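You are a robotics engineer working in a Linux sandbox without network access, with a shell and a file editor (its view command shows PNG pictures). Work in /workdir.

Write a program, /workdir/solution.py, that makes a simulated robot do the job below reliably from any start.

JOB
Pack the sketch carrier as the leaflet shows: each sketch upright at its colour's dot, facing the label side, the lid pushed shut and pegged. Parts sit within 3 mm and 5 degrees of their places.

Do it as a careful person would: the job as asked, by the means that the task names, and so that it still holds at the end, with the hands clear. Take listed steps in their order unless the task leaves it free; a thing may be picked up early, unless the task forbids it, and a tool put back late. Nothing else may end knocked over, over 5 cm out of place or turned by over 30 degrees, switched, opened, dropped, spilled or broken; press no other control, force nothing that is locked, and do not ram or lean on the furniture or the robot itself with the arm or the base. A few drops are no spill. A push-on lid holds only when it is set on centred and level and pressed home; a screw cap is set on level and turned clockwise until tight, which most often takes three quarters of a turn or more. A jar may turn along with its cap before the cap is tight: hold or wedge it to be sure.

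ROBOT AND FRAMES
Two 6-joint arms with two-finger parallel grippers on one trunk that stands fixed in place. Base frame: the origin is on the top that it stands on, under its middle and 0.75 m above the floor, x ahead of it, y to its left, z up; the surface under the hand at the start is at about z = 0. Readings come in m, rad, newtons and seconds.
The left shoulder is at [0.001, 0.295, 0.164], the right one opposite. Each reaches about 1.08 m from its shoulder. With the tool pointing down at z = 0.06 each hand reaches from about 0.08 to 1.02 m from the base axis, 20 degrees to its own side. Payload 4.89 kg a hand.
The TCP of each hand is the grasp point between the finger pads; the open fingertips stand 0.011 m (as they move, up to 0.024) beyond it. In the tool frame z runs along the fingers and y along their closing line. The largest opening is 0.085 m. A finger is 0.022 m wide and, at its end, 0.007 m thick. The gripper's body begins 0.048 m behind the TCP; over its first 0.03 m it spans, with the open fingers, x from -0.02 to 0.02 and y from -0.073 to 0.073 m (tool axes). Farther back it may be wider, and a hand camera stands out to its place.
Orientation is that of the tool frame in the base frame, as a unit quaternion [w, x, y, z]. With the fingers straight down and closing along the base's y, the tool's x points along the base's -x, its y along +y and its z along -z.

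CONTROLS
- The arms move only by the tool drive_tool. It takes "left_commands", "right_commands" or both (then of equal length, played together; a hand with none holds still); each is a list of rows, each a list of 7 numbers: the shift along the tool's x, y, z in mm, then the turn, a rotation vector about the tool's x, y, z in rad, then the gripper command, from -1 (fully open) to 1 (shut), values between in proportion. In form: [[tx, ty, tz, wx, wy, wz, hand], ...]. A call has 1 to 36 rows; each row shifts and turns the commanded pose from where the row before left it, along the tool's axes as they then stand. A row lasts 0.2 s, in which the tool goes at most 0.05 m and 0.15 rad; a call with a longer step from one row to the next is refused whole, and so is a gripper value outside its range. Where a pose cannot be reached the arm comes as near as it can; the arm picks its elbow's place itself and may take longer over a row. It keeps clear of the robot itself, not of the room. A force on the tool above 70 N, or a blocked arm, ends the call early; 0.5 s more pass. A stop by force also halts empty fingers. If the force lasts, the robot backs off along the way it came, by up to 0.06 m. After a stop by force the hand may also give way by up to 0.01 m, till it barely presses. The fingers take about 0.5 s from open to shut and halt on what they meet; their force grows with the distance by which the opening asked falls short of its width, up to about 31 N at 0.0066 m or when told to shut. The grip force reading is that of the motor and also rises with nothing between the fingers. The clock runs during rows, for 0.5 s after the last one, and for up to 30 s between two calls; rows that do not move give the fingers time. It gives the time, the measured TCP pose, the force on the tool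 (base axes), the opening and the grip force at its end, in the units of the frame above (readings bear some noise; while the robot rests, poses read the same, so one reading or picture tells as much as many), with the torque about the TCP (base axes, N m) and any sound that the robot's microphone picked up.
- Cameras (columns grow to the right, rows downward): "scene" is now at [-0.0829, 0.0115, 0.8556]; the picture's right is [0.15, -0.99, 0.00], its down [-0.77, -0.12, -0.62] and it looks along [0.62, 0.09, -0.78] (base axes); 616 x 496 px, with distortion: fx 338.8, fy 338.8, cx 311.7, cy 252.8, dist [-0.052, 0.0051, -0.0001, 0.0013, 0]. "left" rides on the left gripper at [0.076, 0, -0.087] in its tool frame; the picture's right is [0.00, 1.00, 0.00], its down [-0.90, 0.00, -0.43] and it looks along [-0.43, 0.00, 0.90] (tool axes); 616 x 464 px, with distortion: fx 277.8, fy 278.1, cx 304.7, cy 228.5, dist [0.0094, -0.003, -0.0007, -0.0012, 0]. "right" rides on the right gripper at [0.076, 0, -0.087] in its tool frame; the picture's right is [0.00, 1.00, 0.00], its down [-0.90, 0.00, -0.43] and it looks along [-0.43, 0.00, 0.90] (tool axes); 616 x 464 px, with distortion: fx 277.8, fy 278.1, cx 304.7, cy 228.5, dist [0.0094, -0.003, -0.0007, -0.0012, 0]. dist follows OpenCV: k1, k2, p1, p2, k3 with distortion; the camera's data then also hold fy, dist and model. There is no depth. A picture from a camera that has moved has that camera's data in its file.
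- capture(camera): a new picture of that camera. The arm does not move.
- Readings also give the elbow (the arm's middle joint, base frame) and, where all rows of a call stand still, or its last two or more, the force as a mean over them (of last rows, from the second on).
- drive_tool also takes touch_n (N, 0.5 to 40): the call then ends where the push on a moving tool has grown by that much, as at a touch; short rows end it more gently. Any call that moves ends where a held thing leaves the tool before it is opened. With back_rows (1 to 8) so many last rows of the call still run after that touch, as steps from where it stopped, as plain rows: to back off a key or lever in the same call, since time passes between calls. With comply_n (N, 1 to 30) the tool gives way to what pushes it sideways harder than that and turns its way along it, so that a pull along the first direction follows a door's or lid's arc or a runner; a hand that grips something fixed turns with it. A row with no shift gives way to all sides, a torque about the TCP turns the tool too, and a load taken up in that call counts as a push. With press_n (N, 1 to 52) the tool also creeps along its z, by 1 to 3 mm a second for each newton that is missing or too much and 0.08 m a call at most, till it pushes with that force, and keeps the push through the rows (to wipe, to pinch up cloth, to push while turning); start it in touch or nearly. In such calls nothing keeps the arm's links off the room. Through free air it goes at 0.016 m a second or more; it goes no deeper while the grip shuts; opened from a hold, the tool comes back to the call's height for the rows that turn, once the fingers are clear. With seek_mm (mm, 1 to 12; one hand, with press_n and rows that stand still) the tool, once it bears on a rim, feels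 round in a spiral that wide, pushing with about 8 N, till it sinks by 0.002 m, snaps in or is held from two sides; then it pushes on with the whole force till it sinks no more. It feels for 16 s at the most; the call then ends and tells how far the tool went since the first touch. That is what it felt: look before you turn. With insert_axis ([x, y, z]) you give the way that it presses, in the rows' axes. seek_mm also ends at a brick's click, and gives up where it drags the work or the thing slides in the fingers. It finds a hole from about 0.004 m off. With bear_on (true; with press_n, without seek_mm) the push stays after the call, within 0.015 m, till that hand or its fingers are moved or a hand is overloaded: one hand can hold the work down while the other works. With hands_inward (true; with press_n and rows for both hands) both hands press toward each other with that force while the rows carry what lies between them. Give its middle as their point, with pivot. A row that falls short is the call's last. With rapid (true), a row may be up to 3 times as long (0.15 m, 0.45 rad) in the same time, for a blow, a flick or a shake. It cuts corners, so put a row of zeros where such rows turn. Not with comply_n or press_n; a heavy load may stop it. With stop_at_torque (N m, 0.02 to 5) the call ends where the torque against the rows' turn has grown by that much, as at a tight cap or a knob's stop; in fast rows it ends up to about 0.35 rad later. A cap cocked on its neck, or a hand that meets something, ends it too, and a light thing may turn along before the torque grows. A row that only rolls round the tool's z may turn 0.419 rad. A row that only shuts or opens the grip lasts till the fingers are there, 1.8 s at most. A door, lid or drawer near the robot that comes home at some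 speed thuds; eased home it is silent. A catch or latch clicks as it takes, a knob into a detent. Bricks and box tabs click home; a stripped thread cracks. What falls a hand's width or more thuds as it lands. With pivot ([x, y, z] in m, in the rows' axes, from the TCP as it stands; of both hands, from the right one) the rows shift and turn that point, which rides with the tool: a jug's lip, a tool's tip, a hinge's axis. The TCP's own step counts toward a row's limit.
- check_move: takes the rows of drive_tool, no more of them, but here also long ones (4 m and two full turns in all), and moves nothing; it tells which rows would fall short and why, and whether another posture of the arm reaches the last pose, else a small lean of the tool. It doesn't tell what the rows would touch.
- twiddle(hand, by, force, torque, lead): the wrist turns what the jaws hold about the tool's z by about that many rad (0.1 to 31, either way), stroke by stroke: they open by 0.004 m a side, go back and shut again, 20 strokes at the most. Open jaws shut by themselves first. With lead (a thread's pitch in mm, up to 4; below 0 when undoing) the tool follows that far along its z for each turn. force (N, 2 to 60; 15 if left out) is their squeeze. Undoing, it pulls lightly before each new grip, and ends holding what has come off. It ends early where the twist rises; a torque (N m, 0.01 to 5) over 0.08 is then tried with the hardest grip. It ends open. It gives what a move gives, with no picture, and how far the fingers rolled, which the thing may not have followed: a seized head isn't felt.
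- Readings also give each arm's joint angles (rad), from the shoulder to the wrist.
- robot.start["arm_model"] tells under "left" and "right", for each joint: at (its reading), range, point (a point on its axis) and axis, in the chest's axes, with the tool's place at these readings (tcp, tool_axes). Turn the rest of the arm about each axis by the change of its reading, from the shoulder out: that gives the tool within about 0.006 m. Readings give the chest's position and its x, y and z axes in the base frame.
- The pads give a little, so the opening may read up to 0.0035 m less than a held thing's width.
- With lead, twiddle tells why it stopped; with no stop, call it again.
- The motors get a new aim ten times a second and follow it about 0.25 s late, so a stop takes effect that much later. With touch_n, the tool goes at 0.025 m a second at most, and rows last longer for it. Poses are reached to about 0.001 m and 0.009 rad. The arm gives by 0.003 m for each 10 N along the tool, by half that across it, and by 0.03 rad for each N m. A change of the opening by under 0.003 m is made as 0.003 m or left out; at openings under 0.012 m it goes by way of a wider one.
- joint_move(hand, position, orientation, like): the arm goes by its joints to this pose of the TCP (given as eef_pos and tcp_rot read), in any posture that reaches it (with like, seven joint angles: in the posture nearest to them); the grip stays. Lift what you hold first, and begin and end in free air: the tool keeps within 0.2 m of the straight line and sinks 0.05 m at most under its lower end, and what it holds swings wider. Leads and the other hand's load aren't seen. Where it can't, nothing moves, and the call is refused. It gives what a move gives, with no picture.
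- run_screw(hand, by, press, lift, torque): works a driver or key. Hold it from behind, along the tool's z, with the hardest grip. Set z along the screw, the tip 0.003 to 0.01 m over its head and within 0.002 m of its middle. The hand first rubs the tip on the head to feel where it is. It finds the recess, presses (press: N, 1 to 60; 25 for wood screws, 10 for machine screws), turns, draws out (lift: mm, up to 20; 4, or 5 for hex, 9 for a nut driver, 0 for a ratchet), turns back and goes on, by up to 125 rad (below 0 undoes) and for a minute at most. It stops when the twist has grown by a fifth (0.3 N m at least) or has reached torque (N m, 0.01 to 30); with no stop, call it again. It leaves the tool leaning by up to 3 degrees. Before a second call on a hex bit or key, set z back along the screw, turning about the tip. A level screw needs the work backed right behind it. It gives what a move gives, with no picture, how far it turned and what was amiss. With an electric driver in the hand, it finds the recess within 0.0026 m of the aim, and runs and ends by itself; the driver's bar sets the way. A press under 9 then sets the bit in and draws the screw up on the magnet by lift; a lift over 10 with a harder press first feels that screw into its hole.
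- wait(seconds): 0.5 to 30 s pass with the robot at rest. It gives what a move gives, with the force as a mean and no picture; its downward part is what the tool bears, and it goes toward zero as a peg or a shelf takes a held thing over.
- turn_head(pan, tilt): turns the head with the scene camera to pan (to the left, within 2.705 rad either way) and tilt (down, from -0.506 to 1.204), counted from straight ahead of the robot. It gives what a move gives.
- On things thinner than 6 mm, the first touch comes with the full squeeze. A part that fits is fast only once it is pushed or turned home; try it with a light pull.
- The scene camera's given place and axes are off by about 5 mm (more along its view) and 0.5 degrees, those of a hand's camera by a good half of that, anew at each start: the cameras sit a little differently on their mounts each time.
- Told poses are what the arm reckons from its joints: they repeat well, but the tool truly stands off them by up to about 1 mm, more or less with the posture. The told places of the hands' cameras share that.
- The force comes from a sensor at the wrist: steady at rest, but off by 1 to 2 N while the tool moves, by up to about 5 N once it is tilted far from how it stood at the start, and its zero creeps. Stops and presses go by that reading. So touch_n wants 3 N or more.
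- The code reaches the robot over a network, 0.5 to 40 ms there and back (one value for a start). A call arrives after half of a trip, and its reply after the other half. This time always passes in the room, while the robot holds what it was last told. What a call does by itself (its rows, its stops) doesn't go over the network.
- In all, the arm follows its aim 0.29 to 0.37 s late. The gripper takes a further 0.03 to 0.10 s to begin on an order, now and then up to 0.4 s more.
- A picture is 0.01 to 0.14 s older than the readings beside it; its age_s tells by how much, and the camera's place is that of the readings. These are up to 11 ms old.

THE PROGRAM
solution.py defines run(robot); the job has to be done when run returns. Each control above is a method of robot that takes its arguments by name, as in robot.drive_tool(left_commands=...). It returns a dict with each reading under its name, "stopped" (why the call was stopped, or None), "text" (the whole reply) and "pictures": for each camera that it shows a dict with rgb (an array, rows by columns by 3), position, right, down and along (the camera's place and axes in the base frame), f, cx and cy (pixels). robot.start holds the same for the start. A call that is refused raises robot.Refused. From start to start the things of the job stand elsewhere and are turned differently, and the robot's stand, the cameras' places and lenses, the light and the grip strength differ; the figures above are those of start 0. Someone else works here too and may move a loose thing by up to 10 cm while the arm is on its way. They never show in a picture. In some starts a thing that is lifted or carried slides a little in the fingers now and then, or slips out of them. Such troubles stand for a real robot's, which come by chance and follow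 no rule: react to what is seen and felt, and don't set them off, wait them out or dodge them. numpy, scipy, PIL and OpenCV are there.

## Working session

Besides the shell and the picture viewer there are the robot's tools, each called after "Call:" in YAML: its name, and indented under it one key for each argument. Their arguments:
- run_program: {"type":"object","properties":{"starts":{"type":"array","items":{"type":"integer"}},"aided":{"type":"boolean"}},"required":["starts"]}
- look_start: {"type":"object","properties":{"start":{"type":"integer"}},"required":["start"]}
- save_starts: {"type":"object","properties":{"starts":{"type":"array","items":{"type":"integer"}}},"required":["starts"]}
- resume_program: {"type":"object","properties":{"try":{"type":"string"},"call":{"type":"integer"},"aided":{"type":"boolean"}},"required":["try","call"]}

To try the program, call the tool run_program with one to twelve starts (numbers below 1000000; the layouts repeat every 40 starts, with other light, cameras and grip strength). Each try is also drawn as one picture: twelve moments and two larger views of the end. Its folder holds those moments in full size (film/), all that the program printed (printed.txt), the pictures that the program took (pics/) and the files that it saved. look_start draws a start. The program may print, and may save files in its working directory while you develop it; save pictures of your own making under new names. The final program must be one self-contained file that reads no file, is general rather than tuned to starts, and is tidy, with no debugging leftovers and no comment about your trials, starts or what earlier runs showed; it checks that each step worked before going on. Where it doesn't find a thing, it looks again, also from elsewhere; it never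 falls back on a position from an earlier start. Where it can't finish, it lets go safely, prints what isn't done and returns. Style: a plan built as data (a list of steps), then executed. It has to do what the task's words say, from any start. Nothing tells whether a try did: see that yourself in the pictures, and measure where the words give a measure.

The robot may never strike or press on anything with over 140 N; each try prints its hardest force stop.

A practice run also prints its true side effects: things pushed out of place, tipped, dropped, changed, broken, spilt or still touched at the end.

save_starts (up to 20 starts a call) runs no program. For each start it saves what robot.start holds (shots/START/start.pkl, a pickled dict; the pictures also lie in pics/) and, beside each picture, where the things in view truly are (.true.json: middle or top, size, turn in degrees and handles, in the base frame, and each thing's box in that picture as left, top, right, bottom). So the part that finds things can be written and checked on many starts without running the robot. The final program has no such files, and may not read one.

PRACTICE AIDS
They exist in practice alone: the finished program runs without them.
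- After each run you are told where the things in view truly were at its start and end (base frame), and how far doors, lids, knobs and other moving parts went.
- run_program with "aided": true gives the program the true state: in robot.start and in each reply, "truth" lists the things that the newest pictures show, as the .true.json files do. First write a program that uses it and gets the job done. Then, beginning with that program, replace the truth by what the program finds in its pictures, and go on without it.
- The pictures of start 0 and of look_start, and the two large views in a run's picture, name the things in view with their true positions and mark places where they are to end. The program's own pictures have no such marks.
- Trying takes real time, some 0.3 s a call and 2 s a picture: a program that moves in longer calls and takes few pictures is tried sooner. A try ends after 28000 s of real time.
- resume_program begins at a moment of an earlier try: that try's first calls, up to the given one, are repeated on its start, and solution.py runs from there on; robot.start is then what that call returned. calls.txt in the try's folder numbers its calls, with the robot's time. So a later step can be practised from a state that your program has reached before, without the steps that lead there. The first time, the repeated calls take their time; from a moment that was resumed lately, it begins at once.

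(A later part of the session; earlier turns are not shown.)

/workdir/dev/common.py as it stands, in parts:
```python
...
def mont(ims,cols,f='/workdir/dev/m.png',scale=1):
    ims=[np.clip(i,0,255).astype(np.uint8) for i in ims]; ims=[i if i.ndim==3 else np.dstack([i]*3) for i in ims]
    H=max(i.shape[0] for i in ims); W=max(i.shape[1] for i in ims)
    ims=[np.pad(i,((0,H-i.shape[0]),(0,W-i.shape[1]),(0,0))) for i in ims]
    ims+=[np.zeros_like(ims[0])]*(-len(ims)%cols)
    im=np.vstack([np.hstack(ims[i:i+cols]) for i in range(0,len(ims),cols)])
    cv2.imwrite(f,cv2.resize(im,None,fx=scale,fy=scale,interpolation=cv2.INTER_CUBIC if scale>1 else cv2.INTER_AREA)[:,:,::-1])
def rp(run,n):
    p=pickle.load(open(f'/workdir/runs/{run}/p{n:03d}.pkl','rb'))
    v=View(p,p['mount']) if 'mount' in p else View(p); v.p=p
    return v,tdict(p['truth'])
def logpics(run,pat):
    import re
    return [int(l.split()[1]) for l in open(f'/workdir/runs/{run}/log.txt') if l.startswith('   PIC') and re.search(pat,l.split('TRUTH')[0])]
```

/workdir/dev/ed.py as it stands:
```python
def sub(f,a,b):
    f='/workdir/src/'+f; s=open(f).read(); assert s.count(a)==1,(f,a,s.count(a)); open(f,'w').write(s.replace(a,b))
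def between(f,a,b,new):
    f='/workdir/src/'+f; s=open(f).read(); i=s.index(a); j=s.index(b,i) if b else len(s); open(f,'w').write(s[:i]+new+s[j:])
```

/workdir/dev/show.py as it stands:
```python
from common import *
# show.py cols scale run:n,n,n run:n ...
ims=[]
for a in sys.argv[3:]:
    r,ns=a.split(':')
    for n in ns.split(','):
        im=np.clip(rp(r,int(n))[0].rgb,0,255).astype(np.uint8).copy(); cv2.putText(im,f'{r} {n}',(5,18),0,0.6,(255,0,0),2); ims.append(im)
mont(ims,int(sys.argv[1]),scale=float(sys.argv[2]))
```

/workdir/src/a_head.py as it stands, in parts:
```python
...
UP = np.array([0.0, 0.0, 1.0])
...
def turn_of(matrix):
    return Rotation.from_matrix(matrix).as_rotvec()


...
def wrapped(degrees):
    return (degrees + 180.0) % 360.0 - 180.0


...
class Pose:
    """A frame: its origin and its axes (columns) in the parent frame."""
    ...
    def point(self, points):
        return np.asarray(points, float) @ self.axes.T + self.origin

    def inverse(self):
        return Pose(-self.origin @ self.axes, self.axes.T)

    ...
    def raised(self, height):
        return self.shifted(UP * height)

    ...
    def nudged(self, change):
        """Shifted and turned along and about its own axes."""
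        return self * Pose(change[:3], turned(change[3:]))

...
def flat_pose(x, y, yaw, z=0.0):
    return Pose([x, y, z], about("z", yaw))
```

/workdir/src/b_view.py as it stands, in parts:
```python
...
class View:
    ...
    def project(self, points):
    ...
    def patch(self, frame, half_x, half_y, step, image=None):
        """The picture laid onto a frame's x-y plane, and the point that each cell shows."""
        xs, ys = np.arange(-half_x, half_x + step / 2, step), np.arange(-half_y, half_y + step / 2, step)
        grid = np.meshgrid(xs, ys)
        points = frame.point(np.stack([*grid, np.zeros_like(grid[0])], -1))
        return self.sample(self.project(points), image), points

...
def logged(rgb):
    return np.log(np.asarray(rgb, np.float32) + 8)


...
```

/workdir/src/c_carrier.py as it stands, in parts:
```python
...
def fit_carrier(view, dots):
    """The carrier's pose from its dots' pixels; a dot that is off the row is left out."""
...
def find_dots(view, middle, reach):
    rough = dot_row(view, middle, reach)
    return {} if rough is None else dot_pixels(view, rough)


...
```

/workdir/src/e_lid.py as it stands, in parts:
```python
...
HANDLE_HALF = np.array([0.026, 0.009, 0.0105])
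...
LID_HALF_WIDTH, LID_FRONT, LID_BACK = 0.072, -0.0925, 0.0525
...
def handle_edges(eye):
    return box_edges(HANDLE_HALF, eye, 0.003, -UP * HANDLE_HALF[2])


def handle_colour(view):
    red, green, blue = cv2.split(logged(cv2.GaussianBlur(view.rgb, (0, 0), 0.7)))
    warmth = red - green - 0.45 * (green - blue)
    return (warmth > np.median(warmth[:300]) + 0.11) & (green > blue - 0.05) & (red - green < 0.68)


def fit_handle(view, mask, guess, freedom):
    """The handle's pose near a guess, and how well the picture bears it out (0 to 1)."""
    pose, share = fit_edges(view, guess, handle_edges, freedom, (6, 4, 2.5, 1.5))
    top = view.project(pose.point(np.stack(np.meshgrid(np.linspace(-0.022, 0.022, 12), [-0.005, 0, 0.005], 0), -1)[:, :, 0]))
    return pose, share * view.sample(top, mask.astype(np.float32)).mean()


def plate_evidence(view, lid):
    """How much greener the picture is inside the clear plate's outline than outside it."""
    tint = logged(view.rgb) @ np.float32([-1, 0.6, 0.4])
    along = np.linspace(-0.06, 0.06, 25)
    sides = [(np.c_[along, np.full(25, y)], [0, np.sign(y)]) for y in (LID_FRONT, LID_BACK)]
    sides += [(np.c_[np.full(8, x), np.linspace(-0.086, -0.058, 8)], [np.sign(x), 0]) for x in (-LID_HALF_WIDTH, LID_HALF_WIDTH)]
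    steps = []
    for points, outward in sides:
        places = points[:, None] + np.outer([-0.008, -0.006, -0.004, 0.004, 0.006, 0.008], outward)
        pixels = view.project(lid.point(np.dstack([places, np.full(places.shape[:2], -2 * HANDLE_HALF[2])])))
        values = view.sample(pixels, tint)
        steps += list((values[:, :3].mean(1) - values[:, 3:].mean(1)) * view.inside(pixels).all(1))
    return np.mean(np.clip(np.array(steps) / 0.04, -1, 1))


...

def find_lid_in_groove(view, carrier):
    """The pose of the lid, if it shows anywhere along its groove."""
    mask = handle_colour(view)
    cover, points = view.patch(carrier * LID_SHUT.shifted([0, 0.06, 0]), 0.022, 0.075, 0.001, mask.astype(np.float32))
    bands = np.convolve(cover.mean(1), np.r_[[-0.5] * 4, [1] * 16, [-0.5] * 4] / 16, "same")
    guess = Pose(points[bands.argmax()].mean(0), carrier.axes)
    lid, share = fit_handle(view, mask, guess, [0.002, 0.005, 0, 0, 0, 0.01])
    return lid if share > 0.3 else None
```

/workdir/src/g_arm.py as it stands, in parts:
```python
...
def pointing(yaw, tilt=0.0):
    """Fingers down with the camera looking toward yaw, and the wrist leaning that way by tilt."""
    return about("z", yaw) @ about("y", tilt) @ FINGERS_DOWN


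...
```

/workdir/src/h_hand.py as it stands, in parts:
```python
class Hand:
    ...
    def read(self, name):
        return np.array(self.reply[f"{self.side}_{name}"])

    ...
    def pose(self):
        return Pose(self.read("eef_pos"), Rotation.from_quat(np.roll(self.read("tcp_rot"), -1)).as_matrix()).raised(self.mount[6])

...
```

```bash
cd /workdir; for s in 1 7 10; do echo "--- $s"; grep -n -B3 -A9 "left the tool" runs/015_start$s/log.txt | cut -c1-230; done; echo; sed -n '/===== peg/,$p' runs/015_start6/log.txt | cut -c1-200 | grep -A2 "PIC" | head -60
```

```text
--- 1
196- 236.7 l take_sketch/take/reach_for [722.7 405.5 106. ] e[-0.3 -0.2 -0.4] r[-0.1  0.1 -0.1] F[ 0.2 -0.2  0.5] gap39.9  
197- 238.4 l pack_sketch/take_sketch/take [722.7 405.5 106. ] e[-0.8 -0.3 -0.4] r[-0.2  0.5 -0.1] F[-1.9 -0.3  1. ] gap2.7  
198- 240.2 l pack_sketch/take_sketch/lift [722.7 405.5 240. ] e[ 0.1 -0.4  0.1] r[-0.1  0.1 -0.2] F[ 0.9 -0.1 -0.2] gap2.7  
199: 242.5 l pack_sketch/insert_sketch/watch_carrier [526.6  35.8 240. ] e[ 55.  103.6  -0.1] r[ 0.1  0.1 -0.7] F[-0.6  0.4  0.3] gap0.0 stopped in row 9 (left hand): the held thing left the tool; the commanded pose is now the  th
200- 244.2 l clear_hands/clear/release [581.6 139.4 239.9] e[0. 0. 0.] r[0. 0. 0.] F[-0.3  0.7  0.2] gap9.9  
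201- 245.9 l clear_hands/clear/release [581.6 139.4 279.9] e[-0.1 -0.1  0.1] r[0. 0. 0.] F[-0.8  0.  -0.3] gap9.9  
202- 248.8 l clear_hands/clear/park [360. 340. 380.] e[-0.4 -0.8 -0.5] r[ 0.2  0.  -0.1] F[ 0.3  0.1 -0.3] gap9.9  
203- 252.4 l pack_sketch/sketch_is_packed/watch_carrier [525.9  52.2 210. ] e[ 1.3 -0.1 -0. ] r[-0.1 -0.2 -0.1] F[ 0.3 -0.1  0.6] gap9.9  
204-   PIC 36 left sketch_is_packed/watch_carrier/look TRUTH purple [581. 234.  16.] y97.0 t94
205-      fit_carrier 6 [575.4  55.6   0. ] y2.3 t0.0,0.0
206-      edge_shows False
207-   PIC 37 scene sketch_spots/pictures/scene TRUTH 
208-      spot_sketch purple [592.3 248.2  11. ]
--- 7
221- 263.0 l slide_lid_in/take/reach_for [587.9 204.9  65. ] e[ 0.3 -0.2 -0.3] r[-0.1 -0.   0.2] F[-0.2 -0.1  0.3] gap39.9  
222- 264.7 l slide_lid_in/take/reach_for [587.9 204.9  40. ] e[ 0.  -0.  -0.8] r[-0.1 -0.  -0.3] F[0.1 0.5 0.1] gap39.9  
223- 266.5 l shut_lid/slide_lid_in/take [587.9 204.9  40. ] e[ 0.1  0.1 -0.3] r[ 0.1  0.  -0.3] F[ 0.2  0.7 -0.2] gap18.2  
224: 268.7 l shut_lid/slide_lid_in/lift [587.9 204.9 240. ] e[ 0.1 -0.1 -0.7] r[-0.1 -0.1 -0.3] F[ 0.1  0.3 -0.8] gap0.0 stopped in row 8 (left hand): the held thing left the tool; the commanded pose is now the  thud
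225- 270.3 l clear_hands/clear/release [588.  204.8 239.3] e[ 0.   0.  -0.1] r[0. 0. 0.] F[ 0.2  0.4 -1. ] gap9.9  
226- 272.0 l clear_hands/clear/release [588.  204.8 279.3] e[ 0.3 -0.1  0.5] r[0. 0. 0.] F[-0.2  0.2 -1. ] gap9.9  
227- 276.0 l clear_hands/clear/park [360. 340. 380.] e[-0.4 -0.9 -0.2] r[-0.1 -0.1  0.3] F[0.6 0.3 0. ] gap9.9  
228- 281.1 l shut_lid/lid_in_groove/watch_carrier [469.2  43.4 230. ] e[-0.5  0.1 -0.2] r[-0.1 -0.  -0.1] F[0.6 0.2 0. ] gap39.9  
229-   PIC 39 left lid_in_groove/watch_carrier/look TRUTH lid [588. 185.  23.] y90.0 t0
230-      fit_carrier 6 [470.1   3.5   0. ] y1.4 t0.0,0.0
231-      find_lid_in_groove None
232- 283.3 l shut_lid/lid_in_groove/watch_carrier [469.1  43.5 230. ] e[-0.4  0.   0.2] r[-0.2 -0.  -0.2] F[0.3 0.5 0.4] gap39.9  
233-   PIC 40 left lid_in_groove/watch_carrier/look TRUTH 
--- 10
75-  86.5 l take_sketch/take/reach_for [502.4 353.5 131. ] e[-0.   0.1 -0.7] r[0.2 0.1 0. ] F[ 0.3 -0.4  0.7] gap40.0  
76-  88.2 l take_sketch/take/reach_for [502.4 353.5 106. ] e[-0.   0.   0.2] r[0.1 0.  0. ] F[ 0.2 -0.1  0.5] gap40.0  
77-  90.1 l pack_sketch/take_sketch/take [502.4 353.5 106. ] e[-0.5 -0.3  0.2] r[0.2 0.4 0. ] F[-2.5  0.1  1.1] gap3.2  
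78:  91.5 l pack_sketch/take_sketch/lift [502.4 353.5 240. ] e[ -0.4  -0.2 -41.1] r[ 0.1  0.  -0.1] F[-0.1 -0.2  0.2] gap0.0 stopped in row 5 (left hand): the held thing left the tool; the commanded pose is now the  
79-  93.2 l clear_hands/clear/release [502.  353.3 198.9] e[0.  0.  0.2] r[0. 0. 0.] F[ 0.  -0.1 -0.2] gap9.9  
80-  94.9 l clear_hands/clear/release [502.  353.3 238.9] e[0.1 0.  0. ] r[0. 0. 0.] F[ 0.  -0.2 -0.3] gap9.9  
81-  97.4 l clear_hands/clear/park [360. 340. 380.] e[ 0.  -0.5 -0.1] r[0.2 0.  0.1] F[ 0.3 -0.1  0.2] gap9.9  
82- 101.5 l pack_sketch/sketch_is_packed/watch_carrier [596.6   5.  210. ] e[-0.5  0.2 -0.3] r[ 0.  -0.2 -0.1] F[ 0.3 -0.6  0.4] gap9.9  
83-   PIC 20 left sketch_is_packed/watch_carrier/look TRUTH yellow [502. 356.  56.] y90.0 t3
84-      fit_carrier 6 [566.4   5.5  -0. ] y0.1 t0.0,0.0
85-      edge_shows False
86-   PIC 21 scene sketch_spots/pictures/scene TRUTH 
87-      spot_sketch yellow 

   PIC 41 right locate_peg/peg_views/look TRUTH 
      find_peg [617.2 -33.8  35. ] y0.0 t0.0,0.0
 321.7 r peg_lid/locate_peg/sight_peg [618.6 -69.  183.8] e[ 0.7  0.3 -0.1] r[-0.2 -0.1 -0.1] F[-0.2 -0.9  0.4] gap30.5  
   PIC 42 right locate_peg/sight_peg/look TRUTH 
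      find_peg [616.9 -34.1  35. ] y0.0 t0.0,0.0
 326.1 r peg_lid/locate_peg/sight_peg [651.2 -41.8 183.8] e[0.1 0.3 0.8] r[-0.1 -0.1 -0.1] F[ 0.1 -0.9  1. ] gap30.5  
   PIC 43 right locate_peg/sight_peg/look TRUTH 
      find_peg [616.2 -34.5  35. ] y0.0 t0.0,0.0
      crossing [616.9 -34.7  36.5] 0.1
--
   PIC 44 right peg_lid/locate_peg/look TRUTH 
      find_peg None
 334.0 r peg_lid/take/reach_for [625.7 -34.3  78.1] e[ 0.8 -0.5 -0. ] r[0.2 0.1 0.1] F[-0.5 -0.6  0.7] gap30.5  
--
   PIC 45 right insert_peg/watch_carrier/look TRUTH peg [523.  36. 166.] y-13.0 t0
      fit_carrier 0 None
 345.6 r peg_lid/insert_peg/watch_carrier [523.2  38.1 193.1] e[-0.1  0.2 -0.5] r[-0.3 -0.  -0.3] F[-0.1 -1.2  1. ] gap15.7  
   PIC 46 right insert_peg/watch_carrier/look TRUTH 
      fit_carrier 0 None
 347.1 r peg_lid/insert_peg/watch_carrier [538.2  38.8 208.1] e[-0.3  0.2 -0.9] r[-0.3 -0.  -0.3] F[-0.5 -1.   0. ] gap15.7  
   PIC 47 right insert_peg/watch_carrier/look TRUTH peg [538.  36. 181.] y-13.0 t0
      fit_carrier 0 None
 349.1 r peg_lid/insert_peg/watch_carrier [508.2  37.5 208.1] e[-0.   0.  -0.2] r[-0.2 -0.2  0.3] F[-0.4 -0.7  0.5] gap15.7  
   PIC 48 right insert_peg/watch_carrier/look TRUTH peg [508.  35. 181.] y-12.0 t0
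      fit_carrier 0 None
 351.2 r peg_lid/insert_peg/watch_carrier [553.2  39.4 223.1] e[ 0.  -0.2  0.2] r[-0.  -0.2  0.3] F[ 0.2 -0.3  0.4] gap15.7  
   PIC 49 right insert_peg/watch_carrier/look TRUTH peg [554.  37. 197.] y-12.0 t0
      fit_carrier 0 None
 355.8 r carry_out/clear_hands/clear [620.5 -34.5  88.6] e[ 0.3  0.1 -0.1] r[ 0.2 -0.1  0. ] F[-0.8 -0.3  0.9] gap15.7  
--
   PIC 50 right peg_is_home/watch_carrier/look TRUTH 
      fit_carrier 6 [523.5  -0.8   0. ] y2.5 t0.0,0.0
      find_peg None
--
   PIC 51 right locate_peg/peg_views/look TRUTH peg [619. -34.  27.] y-102.0 t0
      find_peg [617.4 -34.4  35. ] y0.0 t0.0,0.0
 379.8 r peg_lid/locate_peg/sight_peg [618.8 -69.6 183.8] e[0.1 0.1 0.3] r[-0.1 -0.1 -0.1] F[-0.1 -0.7  0.5] gap30.5  
   PIC 52 right locate_peg/sight_peg/look TRUTH 
      find_peg [617.3 -34.3  35. ] y0.0 t0.0,0.0
 384.1 r peg_lid/locate_peg/sight_peg [651.7 -42.  183.8] e[-0.2  0.1 -0.6] r[-0.4 -0.1 -0.2] F[-0.9 -1.3  0.9] gap30.5  
   PIC 53 right locate_peg/sight_peg/look TRUTH 
      find_peg [616.9 -35.2  35. ] y0.0 t0.0,0.0
      crossing [617.5 -35.2  36.7] 0.3
--
   PIC 54 right peg_lid/locate_peg/look TRUTH 
      find_peg None
 392.1 r peg_lid/take/reach_for [626.3 -34.8  78.2] e[0.4 0.  0.2] r[ 0.3 -0.   0.1] F[-0.3 -0.4  0.8] gap30.5  
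--
   PIC 55 right insert_peg/watch_carrier/look TRUTH peg [522.  35. 166.] y-12.0 t1
      fit_carrier 0 None
 403.8 r peg_lid/insert_peg/watch_carrier [521.8  38.3 193.1] e[0.2 0.  0.3] r[-0.1  0.2 -0.3] F[ 0.1 -0.8  0.2] gap15.7  
   PIC 56 right insert_peg/watch_carrier/look TRUTH 
      fit_carrier 0 None
 405.3 r peg_lid/insert_peg/watch_carrier [536.8  39.  208.1] e[ 0.1 -0.2 -0.5] r[-0.1  0.2 -0.3] F[-0.4 -0.6  0.7] gap15.7  
   PIC 57 right insert_peg/watch_carrier/look TRUTH peg [537.  36. 180.] y-12.0 t1
      fit_carrier 0 None
 407.2 r peg_lid/insert_peg/watch_carrier [506.8  37.6 208.1] e[-0.3 -0.4 -0.1] r[-0.   0.1  0.2] F[ 0.4 -0.9  0.5] gap15.7  
   PIC 58 right insert_peg/watch_carrier/look TRUTH peg [507.  34. 181.] y-12.0 t1
      fit_carrier 3 [522.1   0.3  -0. ] y1.0 t0.0,0.0
 409.0 r carry_out/peg_lid/insert_peg [520.8  69.4 168.1] e[0.3 0.1 0.5] r[ 0.3 -0.   0.2] F[ 0.4 -0.6  0.7] gap15.7  
```

```bash
cd /workdir/dev; python3 show.py 3 1 015_start10:43,44,49 015_start6:45 015_start1:38,37; grep -h -A1 "slide_lid_in/watch_carrier " ../runs/015_start*/log.txt | grep -v "^--" | cut -c1-140 | sed 's/ r\[.*//; s/shut_lid.slide_lid_in.watch_carrier//; s/slide_lid_in.watch_carrier.look//' | paste - -
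```

```text
 315.3 l  [567.3 192.7 174.5] e[-0.2  0.2 -0.3]	   PIC 43 left  TRUTH lid [569. 174. 157.] y91.0 t0
 282.1 l  [516.8  93.3 174.5] e[ 0.4 -0.7  0.2]	   PIC 39 left  TRUTH lid [518.  73. 157.] y91.0 t0; leaflet [233. -66. 133.] y85.0 t0
 291.6 l  [516.3 192.3 174.5] e[ 0.3 -0.3 -0.1]	   PIC 39 left  TRUTH lid [517. 172. 157.] y91.0 t0
 291.1 l  [568.2 242.8 174.5] e[-0.3  0.1 -0.2]	   PIC 39 left  TRUTH lid [568. 223. 153.] y92.0 t0
 282.8 l  [518.2 193.5 174.5] e[0.  0.  0.5]	   PIC 39 left  TRUTH lid [520. 174. 158.] y92.0 t0
 284.2 l  [514.  192.7 174.5] e[-0.  -0.2 -0.2]	   PIC 39 left  TRUTH lid [515. 173. 157.] y91.0 t0
 269.5 l  [465.1 193.8 174.5] e[ 0.1 -0.3 -0.2]	   PIC 39 left  TRUTH lid [465. 174. 157.] y92.0 t0
 290.8 l  [516.9 192.2 174.5] e[-0.2 -0.1 -0.1]	   PIC 39 left  TRUTH lid [516. 172. 157.] y92.0 t0
 280.4 l  [517.4 191.5 174.5] e[ 0.2  0.3 -0.3]	   PIC 39 left  TRUTH lid [517. 172. 157.] y92.0 t0
 302.5 l  [465.4 190.8 174.5] e[ 0.5 -0.4 -0.7]	   PIC 42 left  TRUTH lid [467. 171. 151.] y92.0 t0
 285.6 l  [565.9 142.6 174.5] e[-0.1  0.3  0.4]	   PIC 39 left  TRUTH lid [566. 123. 157.] y91.0 t0
```

View /workdir/dev/m.png

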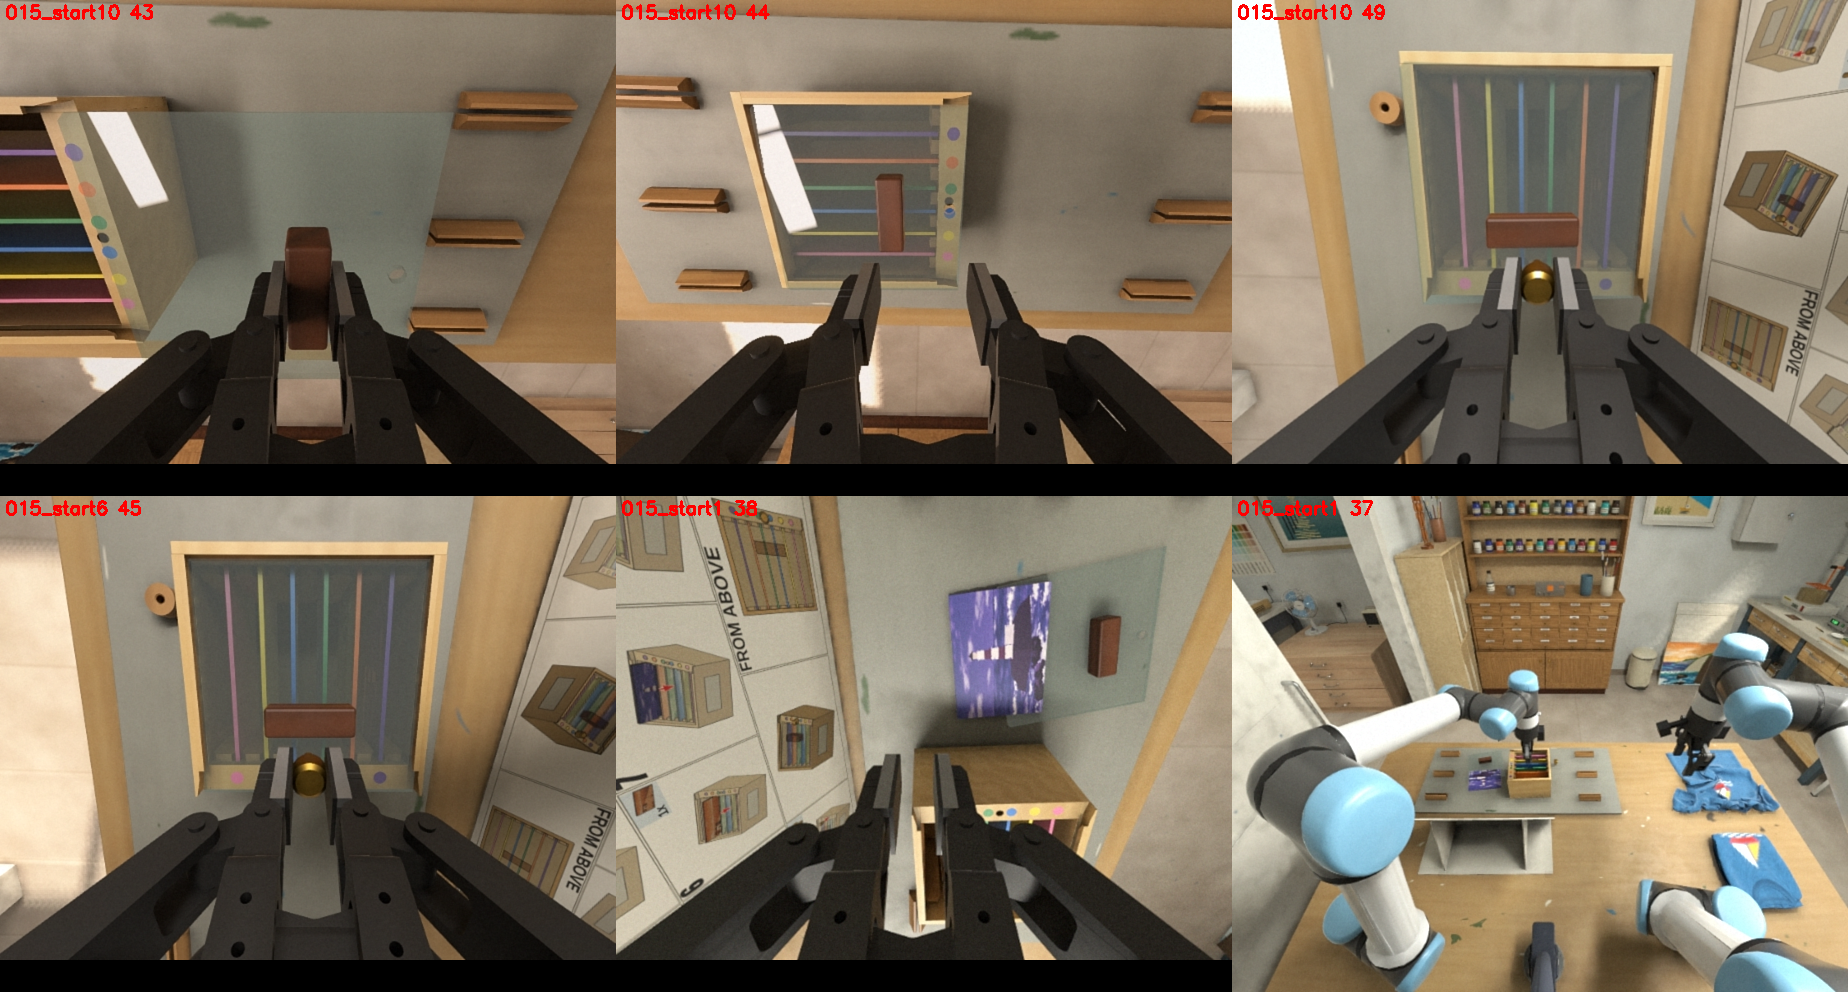

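```bash
cd /workdir/dev; cat > t_lid4.py <<'E'
from common import *
ims=[]
for r in sorted(glob.glob('/workdir/runs/01[45]_start*')):
    r=os.path.basename(r)
    for n in logpics(r,'(slide_lid_in|bring_lid)/watch_carrier'):
        v,T=rp(r,n); tcp=Pose(*v.p['tcp']); grip=Pose(UP*0.005,pointing(0))
        e=tcp*grip.inverse()
        if abs(wrapped(e.yaw))>90: e=e*flat_pose(0,0,180)
        mask=handle_colour(v)
        fits=[fit_handle(v,mask,e.raised(-dz),[0.003,0.001,0.005,0,0.02,0]) for dz in (0,0.003,0.006,0.009)]
        p,sh=max(fits,key=lambda f:f[1]); d=e.inverse()*p
        c=p.point([0,-0.02,-0.012])
        print(r,n,'d',d.origin*1000,np.degrees(turn_of(d.axes)),'err',(c-T['lid']['centre'])*1000,np.round([f[1] for f in fits],2))
        im=v.rgb.copy()
        for q in v.project(p.point(handle_edges(p.inverse().point(v.pose.origin))[0])): cv2.circle(im,tuple(np.round(q).astype(int)),0,(0,255,0),-1)
        ims.append(im[205:375,265:350])
v,T=rp('014_start0',19); 
mont(ims,8,scale=2.5)
E
python3 t_lid4.py; python3 - <<'E'
from common import *
ims=[]
for r,n in (('015_start2',6),('015_start2',5),('015_start2',4)):
    v,T=rp(r,n); c=np.array(T['carrier']['centre'])*[1,1,0]
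    for sx in (-1,1):
        ims.append(v.patch(Pose(c+[sx*0.07,0.06,0.12]),0.02,0.025,0.00012)[0][::-1])
mont(ims,6,f='/workdir/dev/m2.png',scale=0.9)
E
```

```text
014_start0 39 d [ 2.16  0.65 -2.02] [-0.   -2.27 -0.  ] err [ 2.15  0.45 -1.64] [0.89 0.89 0.89 0.89]
014_start3 39 d [ 0.81 -1.43 -1.78] [ 0.   -1.84 -0.  ] err [ 1.98 -1.21 -1.63] [0.8 0.8 0.8 0.8]
014_start5 39 d [ 2.66  0.91 -4.22] [-0.   -0.83 -0.  ] err [ 1.94  0.94 -4.12] [0.84 0.84 0.87 0.55]
014_start8 39 d [ 1.38 -0.84 -2.73] [ 0.   -2.45 -0.  ] err [ 2.35 -0.84 -2.16] [0.73 0.73 0.74 0.74]
015_start10 43 d [ 3.07 -1.09 -2.26] [ 0.   -2.39 -0.  ] err [ 2.13 -2.16 -1.99] [0.85 0.85 0.72 0.41]
015_start11 39 d [ 1.87  0.82 -2.78] [-0.   -2.23 -0.  ] err [ 2.11  0.54 -2.14] [0.81 0.81 0.81 0.77]
015_start12 39 d [ 1.2  -0.52 -2.26] [ 0.   -2.85  0.  ] err [ 1.88 -0.51 -1.78] [0.86 0.86 0.86 0.63]
015_start13 39 d [ 1.01  0.46 -5.87] [ 0.  -2.9 -0. ] err [ 2.25  0.45 -1.59] [0.76 0.76 0.76 0.76]
015_start14 39 d [ 2.18  1.2  -1.59] [ 0.   -2.53 -0.  ] err [ 1.51  0.83 -1.6 ] [0.81 0.82 0.77 0.81]
015_start15 39 d [ 1.38 -0.72 -2.05] [-0.   -2.52 -0.  ] err [ 1.44 -1.13 -1.74] [0.81 0.81 0.73 0.75]
015_start2 39 d [ 0.98  0.62 -2.58] [-0.   -2.33 -0.  ] err [ 2.24  0.21 -2.33] [0.87 0.87 0.87 0.87]
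015_start4 39 d [ 0.56  0.36 -2.45] [ 0.   -2.22  0.  ] err [ 2.55  0.45 -1.96] [0.79 0.79 0.79 0.78]
015_start6 39 d [ 1.99 -0.64 -5.15] [-0.   -1.47 -0.  ] err [ 3.55 -0.74 -4.96] [0.75 0.76 0.75 0.78]
015_start7 42 d [ 0.92 -0.74 -7.6 ] [-0.   -2.27 -0.  ] err [ 0.93 -1.45 -1.7 ] [0.74 0.74 0.81 0.81]
015_start9 39 d [ 2.78  0.81 -4.14] [-0.   -0.93  0.  ] err [ 3.36  0.84 -3.3 ] [0.73 0.73 0.74 0.44]
```

View /workdir/dev/m.png

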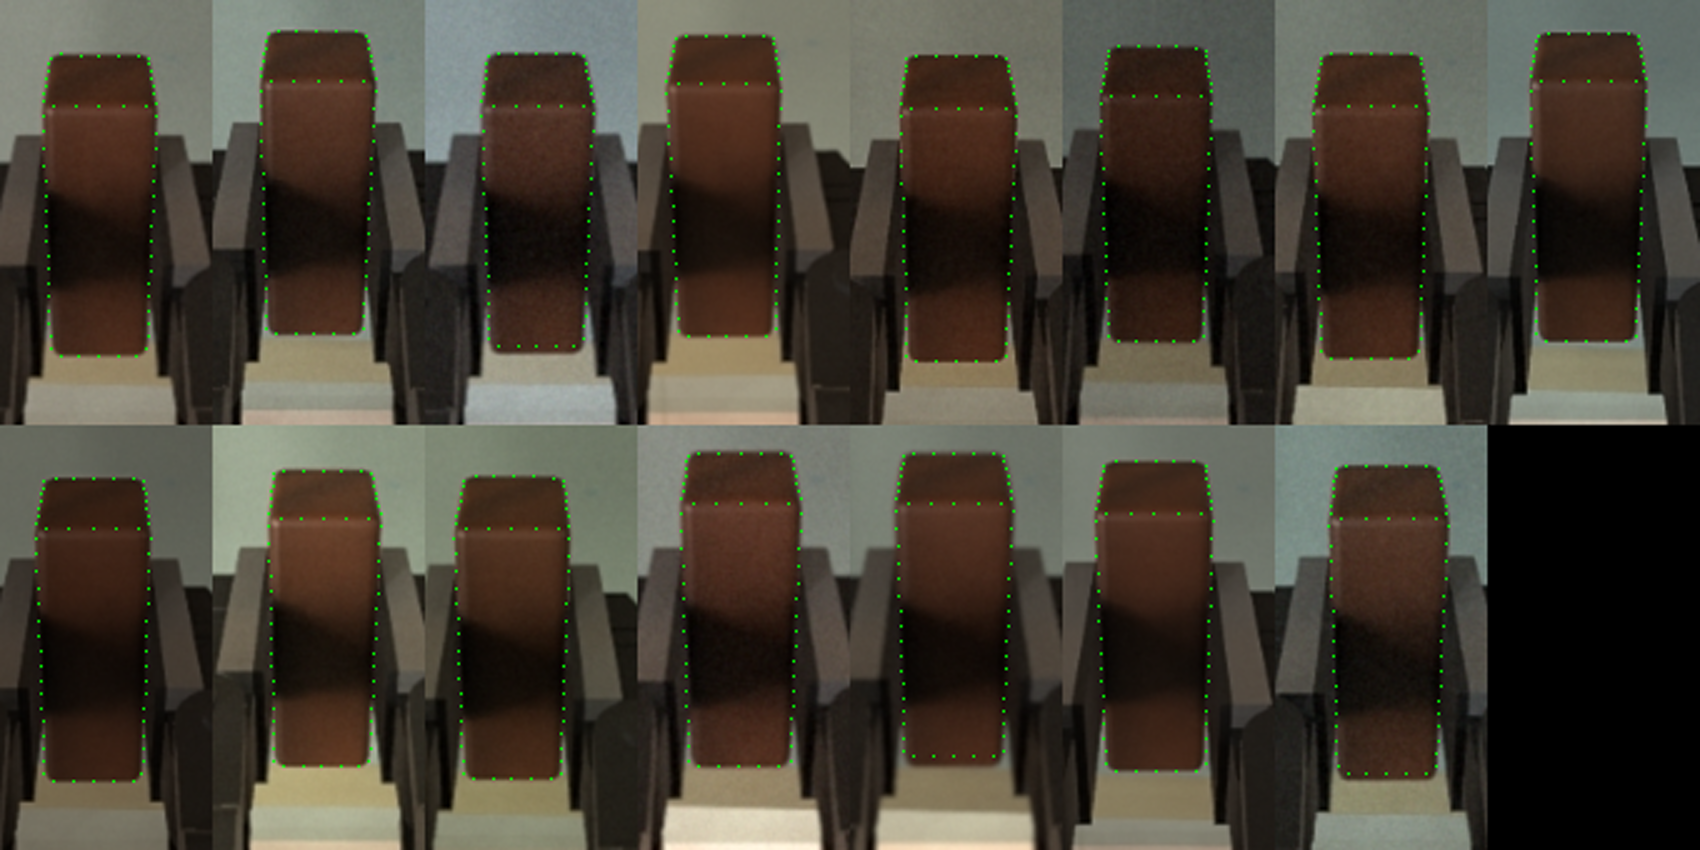

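View /workdir/dev/m2.png

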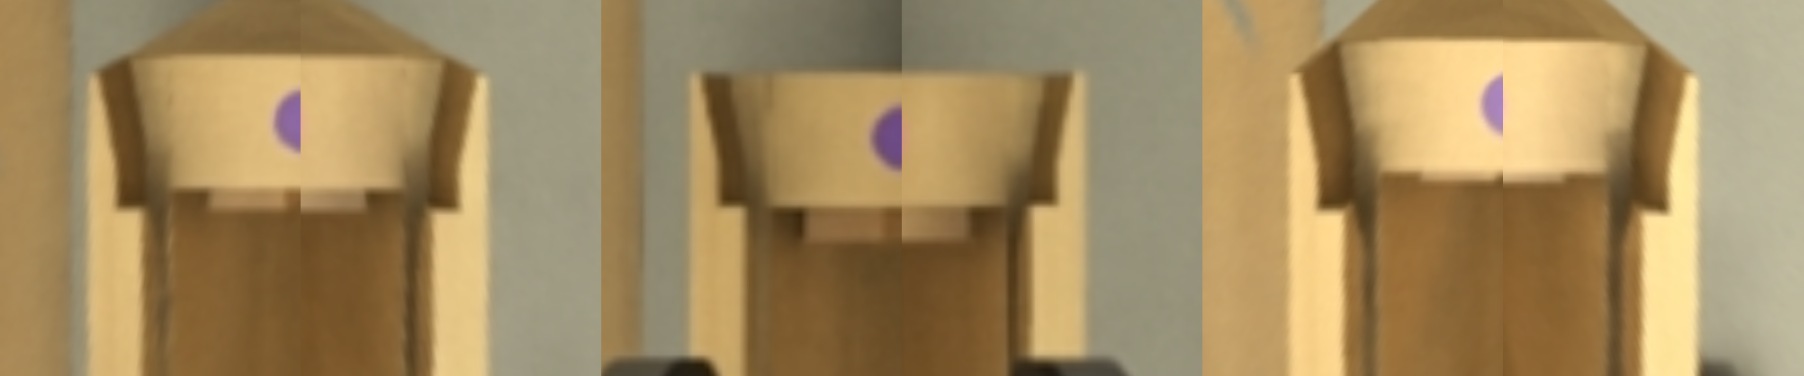

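```bash
cd /workdir; python3 - <<'E'
exec(open('dev/ed.py').read())
e='e_lid.py'
sub(e,'''def plate_evidence(view, lid):
    """How much greener the picture is inside the clear plate's outline than outside it."""
    tint = logged(view.rgb) @ np.float32([-1, 0.6, 0.4])
''','''def plate_tint(view):
    return logged(view.rgb) @ np.float32([-1, 0.6, 0.4])


def plate_evidence(view, lid):
    """How much greener the picture is inside the clear plate's outline than outside it."""
    tint = plate_tint(view)
''')
sub(e,'''def find_lid_in_groove(''','''def held_lid(view, expected):
    """The pose of the lid between the fingers: across from the plate's edge under the camera, in height from the handle."""
    side = np.sign(expected.inverse().point(view.pose.origin)[0])
    edge = expected * Pose([side * LID_HALF_WIDTH, -0.02, -2 * HANDLE_HALF[2]])
    tint, points = view.patch(edge, 0.009, 0.05, 0.0002, cv2.GaussianBlur(plate_tint(view), (0, 0), 1))
    steps = np.median(side * (tint[:, :-10] - tint[:, 10:]), 0)
    across = edge.inverse().point(points[0, steps.argmax() + 5])[0] if steps.max() > 0.02 else 0.0
    mask = handle_colour(view)
    fits = [fit_handle(view, mask, expected.nudged([across, 0, -slid, 0, 0, 0]), [0, 0.001, 0.005, 0, 0, 0])
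            for slid in (0, 0.003, 0.006, 0.009)]
    lid = max(fits, key=lambda fit: fit[1])[0]
    return expected.nudged([across, 0, lid.origin[2] - expected.origin[2], 0, 0, 0])


def find_lid_in_groove(''')
E
cd dev; cat > t_lid4.py <<'E'
from common import *
for r in sorted(glob.glob('/workdir/runs/01[245]_start*')):
    r=os.path.basename(r)
    for n in logpics(r,'(slide_lid_in|bring_lid|shut_lid)/watch_carrier'):
        v,T=rp(r,n); tcp=Pose(*v.p['tcp']); grip=Pose(UP*0.005,pointing(0))
        e=tcp*grip.inverse()
        if abs(wrapped(e.yaw))>90: e=e*flat_pose(0,0,180)
        p=held_lid(v,e); d=e.inverse()*p
        edge = e * Pose([-LID_HALF_WIDTH, -0.02, -2 * HANDLE_HALF[2]])
        tint, points = v.patch(edge, 0.009, 0.05, 0.0002, cv2.GaussianBlur(plate_tint(v), (0, 0), 1))
        steps = np.median(-1 * (tint[:, :-10] - tint[:, 10:]), 0)
        print(r,n,'d',d.origin*1000,'err',(p.point([0,-0.02,-0.012])-T['lid']['centre'])*1000,'%.3f %.3f'%(steps.max(),np.sort(steps)[-20]))
print()
for r in sorted(glob.glob('/workdir/runs/01[245]_start*')):
    r=os.path.basename(r)
    for n in logpics(r,'lid_in_groove/watch_carrier')[-1:]:
        v,T=rp(r,n); c=fit_carrier(v,find_dots(v,np.array(T['lid']['centre'])+[0,0.06,0],0.09))
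        l=find_lid_in_groove(v,c)
        print(r,n,l and (c.inverse()*l).origin*1000,(np.array(T['lid']['centre'])-c.origin)*1000)
E
python3 t_lid4.py
```

```text
012_start0 39 d [ 0.2   0.   -4.18] err [ 0.44 -0.67 -3.43] 0.095 0.006
012_start5 72 d [-0.8   0.   -4.68] err [-0.51 -0.77 -4.66] 0.090 0.005
014_start0 39 d [0.6  0.   0.41] err [ 0.15 -0.27  0.79] 0.097 0.005
014_start3 39 d [-0.4   0.    0.17] err [0.33 0.16 0.31] 0.099 0.005
014_start5 39 d [ 0.   -0.   -4.85] err [-0.88 -0.01 -4.76] 0.091 0.005
014_start8 39 d [ 0.  -0.  -5.2] err [ 0.45 -0.   -4.64] 0.101 0.004
015_start10 43 d [ 1.8   0.   -4.13] err [ 0.34 -1.1  -3.89] 0.103 0.003
015_start11 39 d [ 0.6   0.   -4.13] err [ 0.4  -0.33 -3.5 ] 0.101 0.005
015_start12 39 d [-0.2   0.   -3.85] err [-0.12 -0.04 -3.4 ] 0.103 0.005
015_start13 39 d [ 0.    0.   -3.45] err [ 0.66 -0.08  0.82] 0.103 0.002
015_start14 39 d [ 1.    0.   -0.61] err [-0.17 -0.43 -0.63] 0.101 0.006
015_start15 39 d [ 0.2   0.   -4.14] err [-0.28 -0.45 -3.86] 0.094 0.005
015_start2 39 d [-0.4  0.  -4.6] err [ 0.4  -0.46 -4.36] 0.099 0.004
015_start4 39 d [-0.8   0.   -0.19] err [0.74 0.02 0.3 ] 0.096 0.002
015_start6 39 d [-0.4  -0.   -5.31] err [ 0.83 -0.2  -5.11] 0.098 0.004
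015_start7 42 d [-0.4   0.   -3.85] err [-0.9  -0.73  2.03] 0.100 0.002
015_start9 39 d [ 0.6   0.   -5.06] err [ 1.   -0.03 -4.22] 0.102 0.001

014_start0 40 [  0.33  22.99 134.5 ] [ -0.08   3.41 122.  ]
014_start3 40 [ -0.11  23.12 134.5 ] [ -0.12   4.46 122.  ]
014_start5 40 [ -0.34  22.8  134.5 ] [  0.92   2.95 122.  ]
014_start8 40 [ -0.47  23.27 134.5 ] [ -0.73   4.28 122.  ]
015_start10 44 [  3.52  21.77 134.5 ] [  2.53   3.36 127.  ]
015_start11 40 [ -0.25  22.46 134.5 ] [ -1.06   1.95 122.  ]
015_start12 40 [  0.09  22.36 134.5 ] [  0.59   2.59 122.  ]
015_start13 40 [  0.12  22.49 134.5 ] [ -0.81   1.98 122.  ]
015_start14 40 [  0.06  22.53 134.5 ] [  0.51   1.31 122.  ]
015_start15 40 [  0.22  22.43 134.5 ] [  1.47   2.73 122.  ]
015_start2 40 [  0.19  22.72 134.5 ] [ -0.75   1.96 122.  ]
015_start4 40 [ -0.55  22.54 134.5 ] [ -1.07   2.56 122.  ]
015_start6 40 [ -0.54  22.5  134.5 ] [ -1.92   2.98 122.  ]
015_start7 43 [ -0.34  22.28 134.5 ] [ -0.18   3.74 122.  ]
015_start9 40 [ -0.31  22.74 134.5 ] [ -0.78   2.33 122.  ]
```

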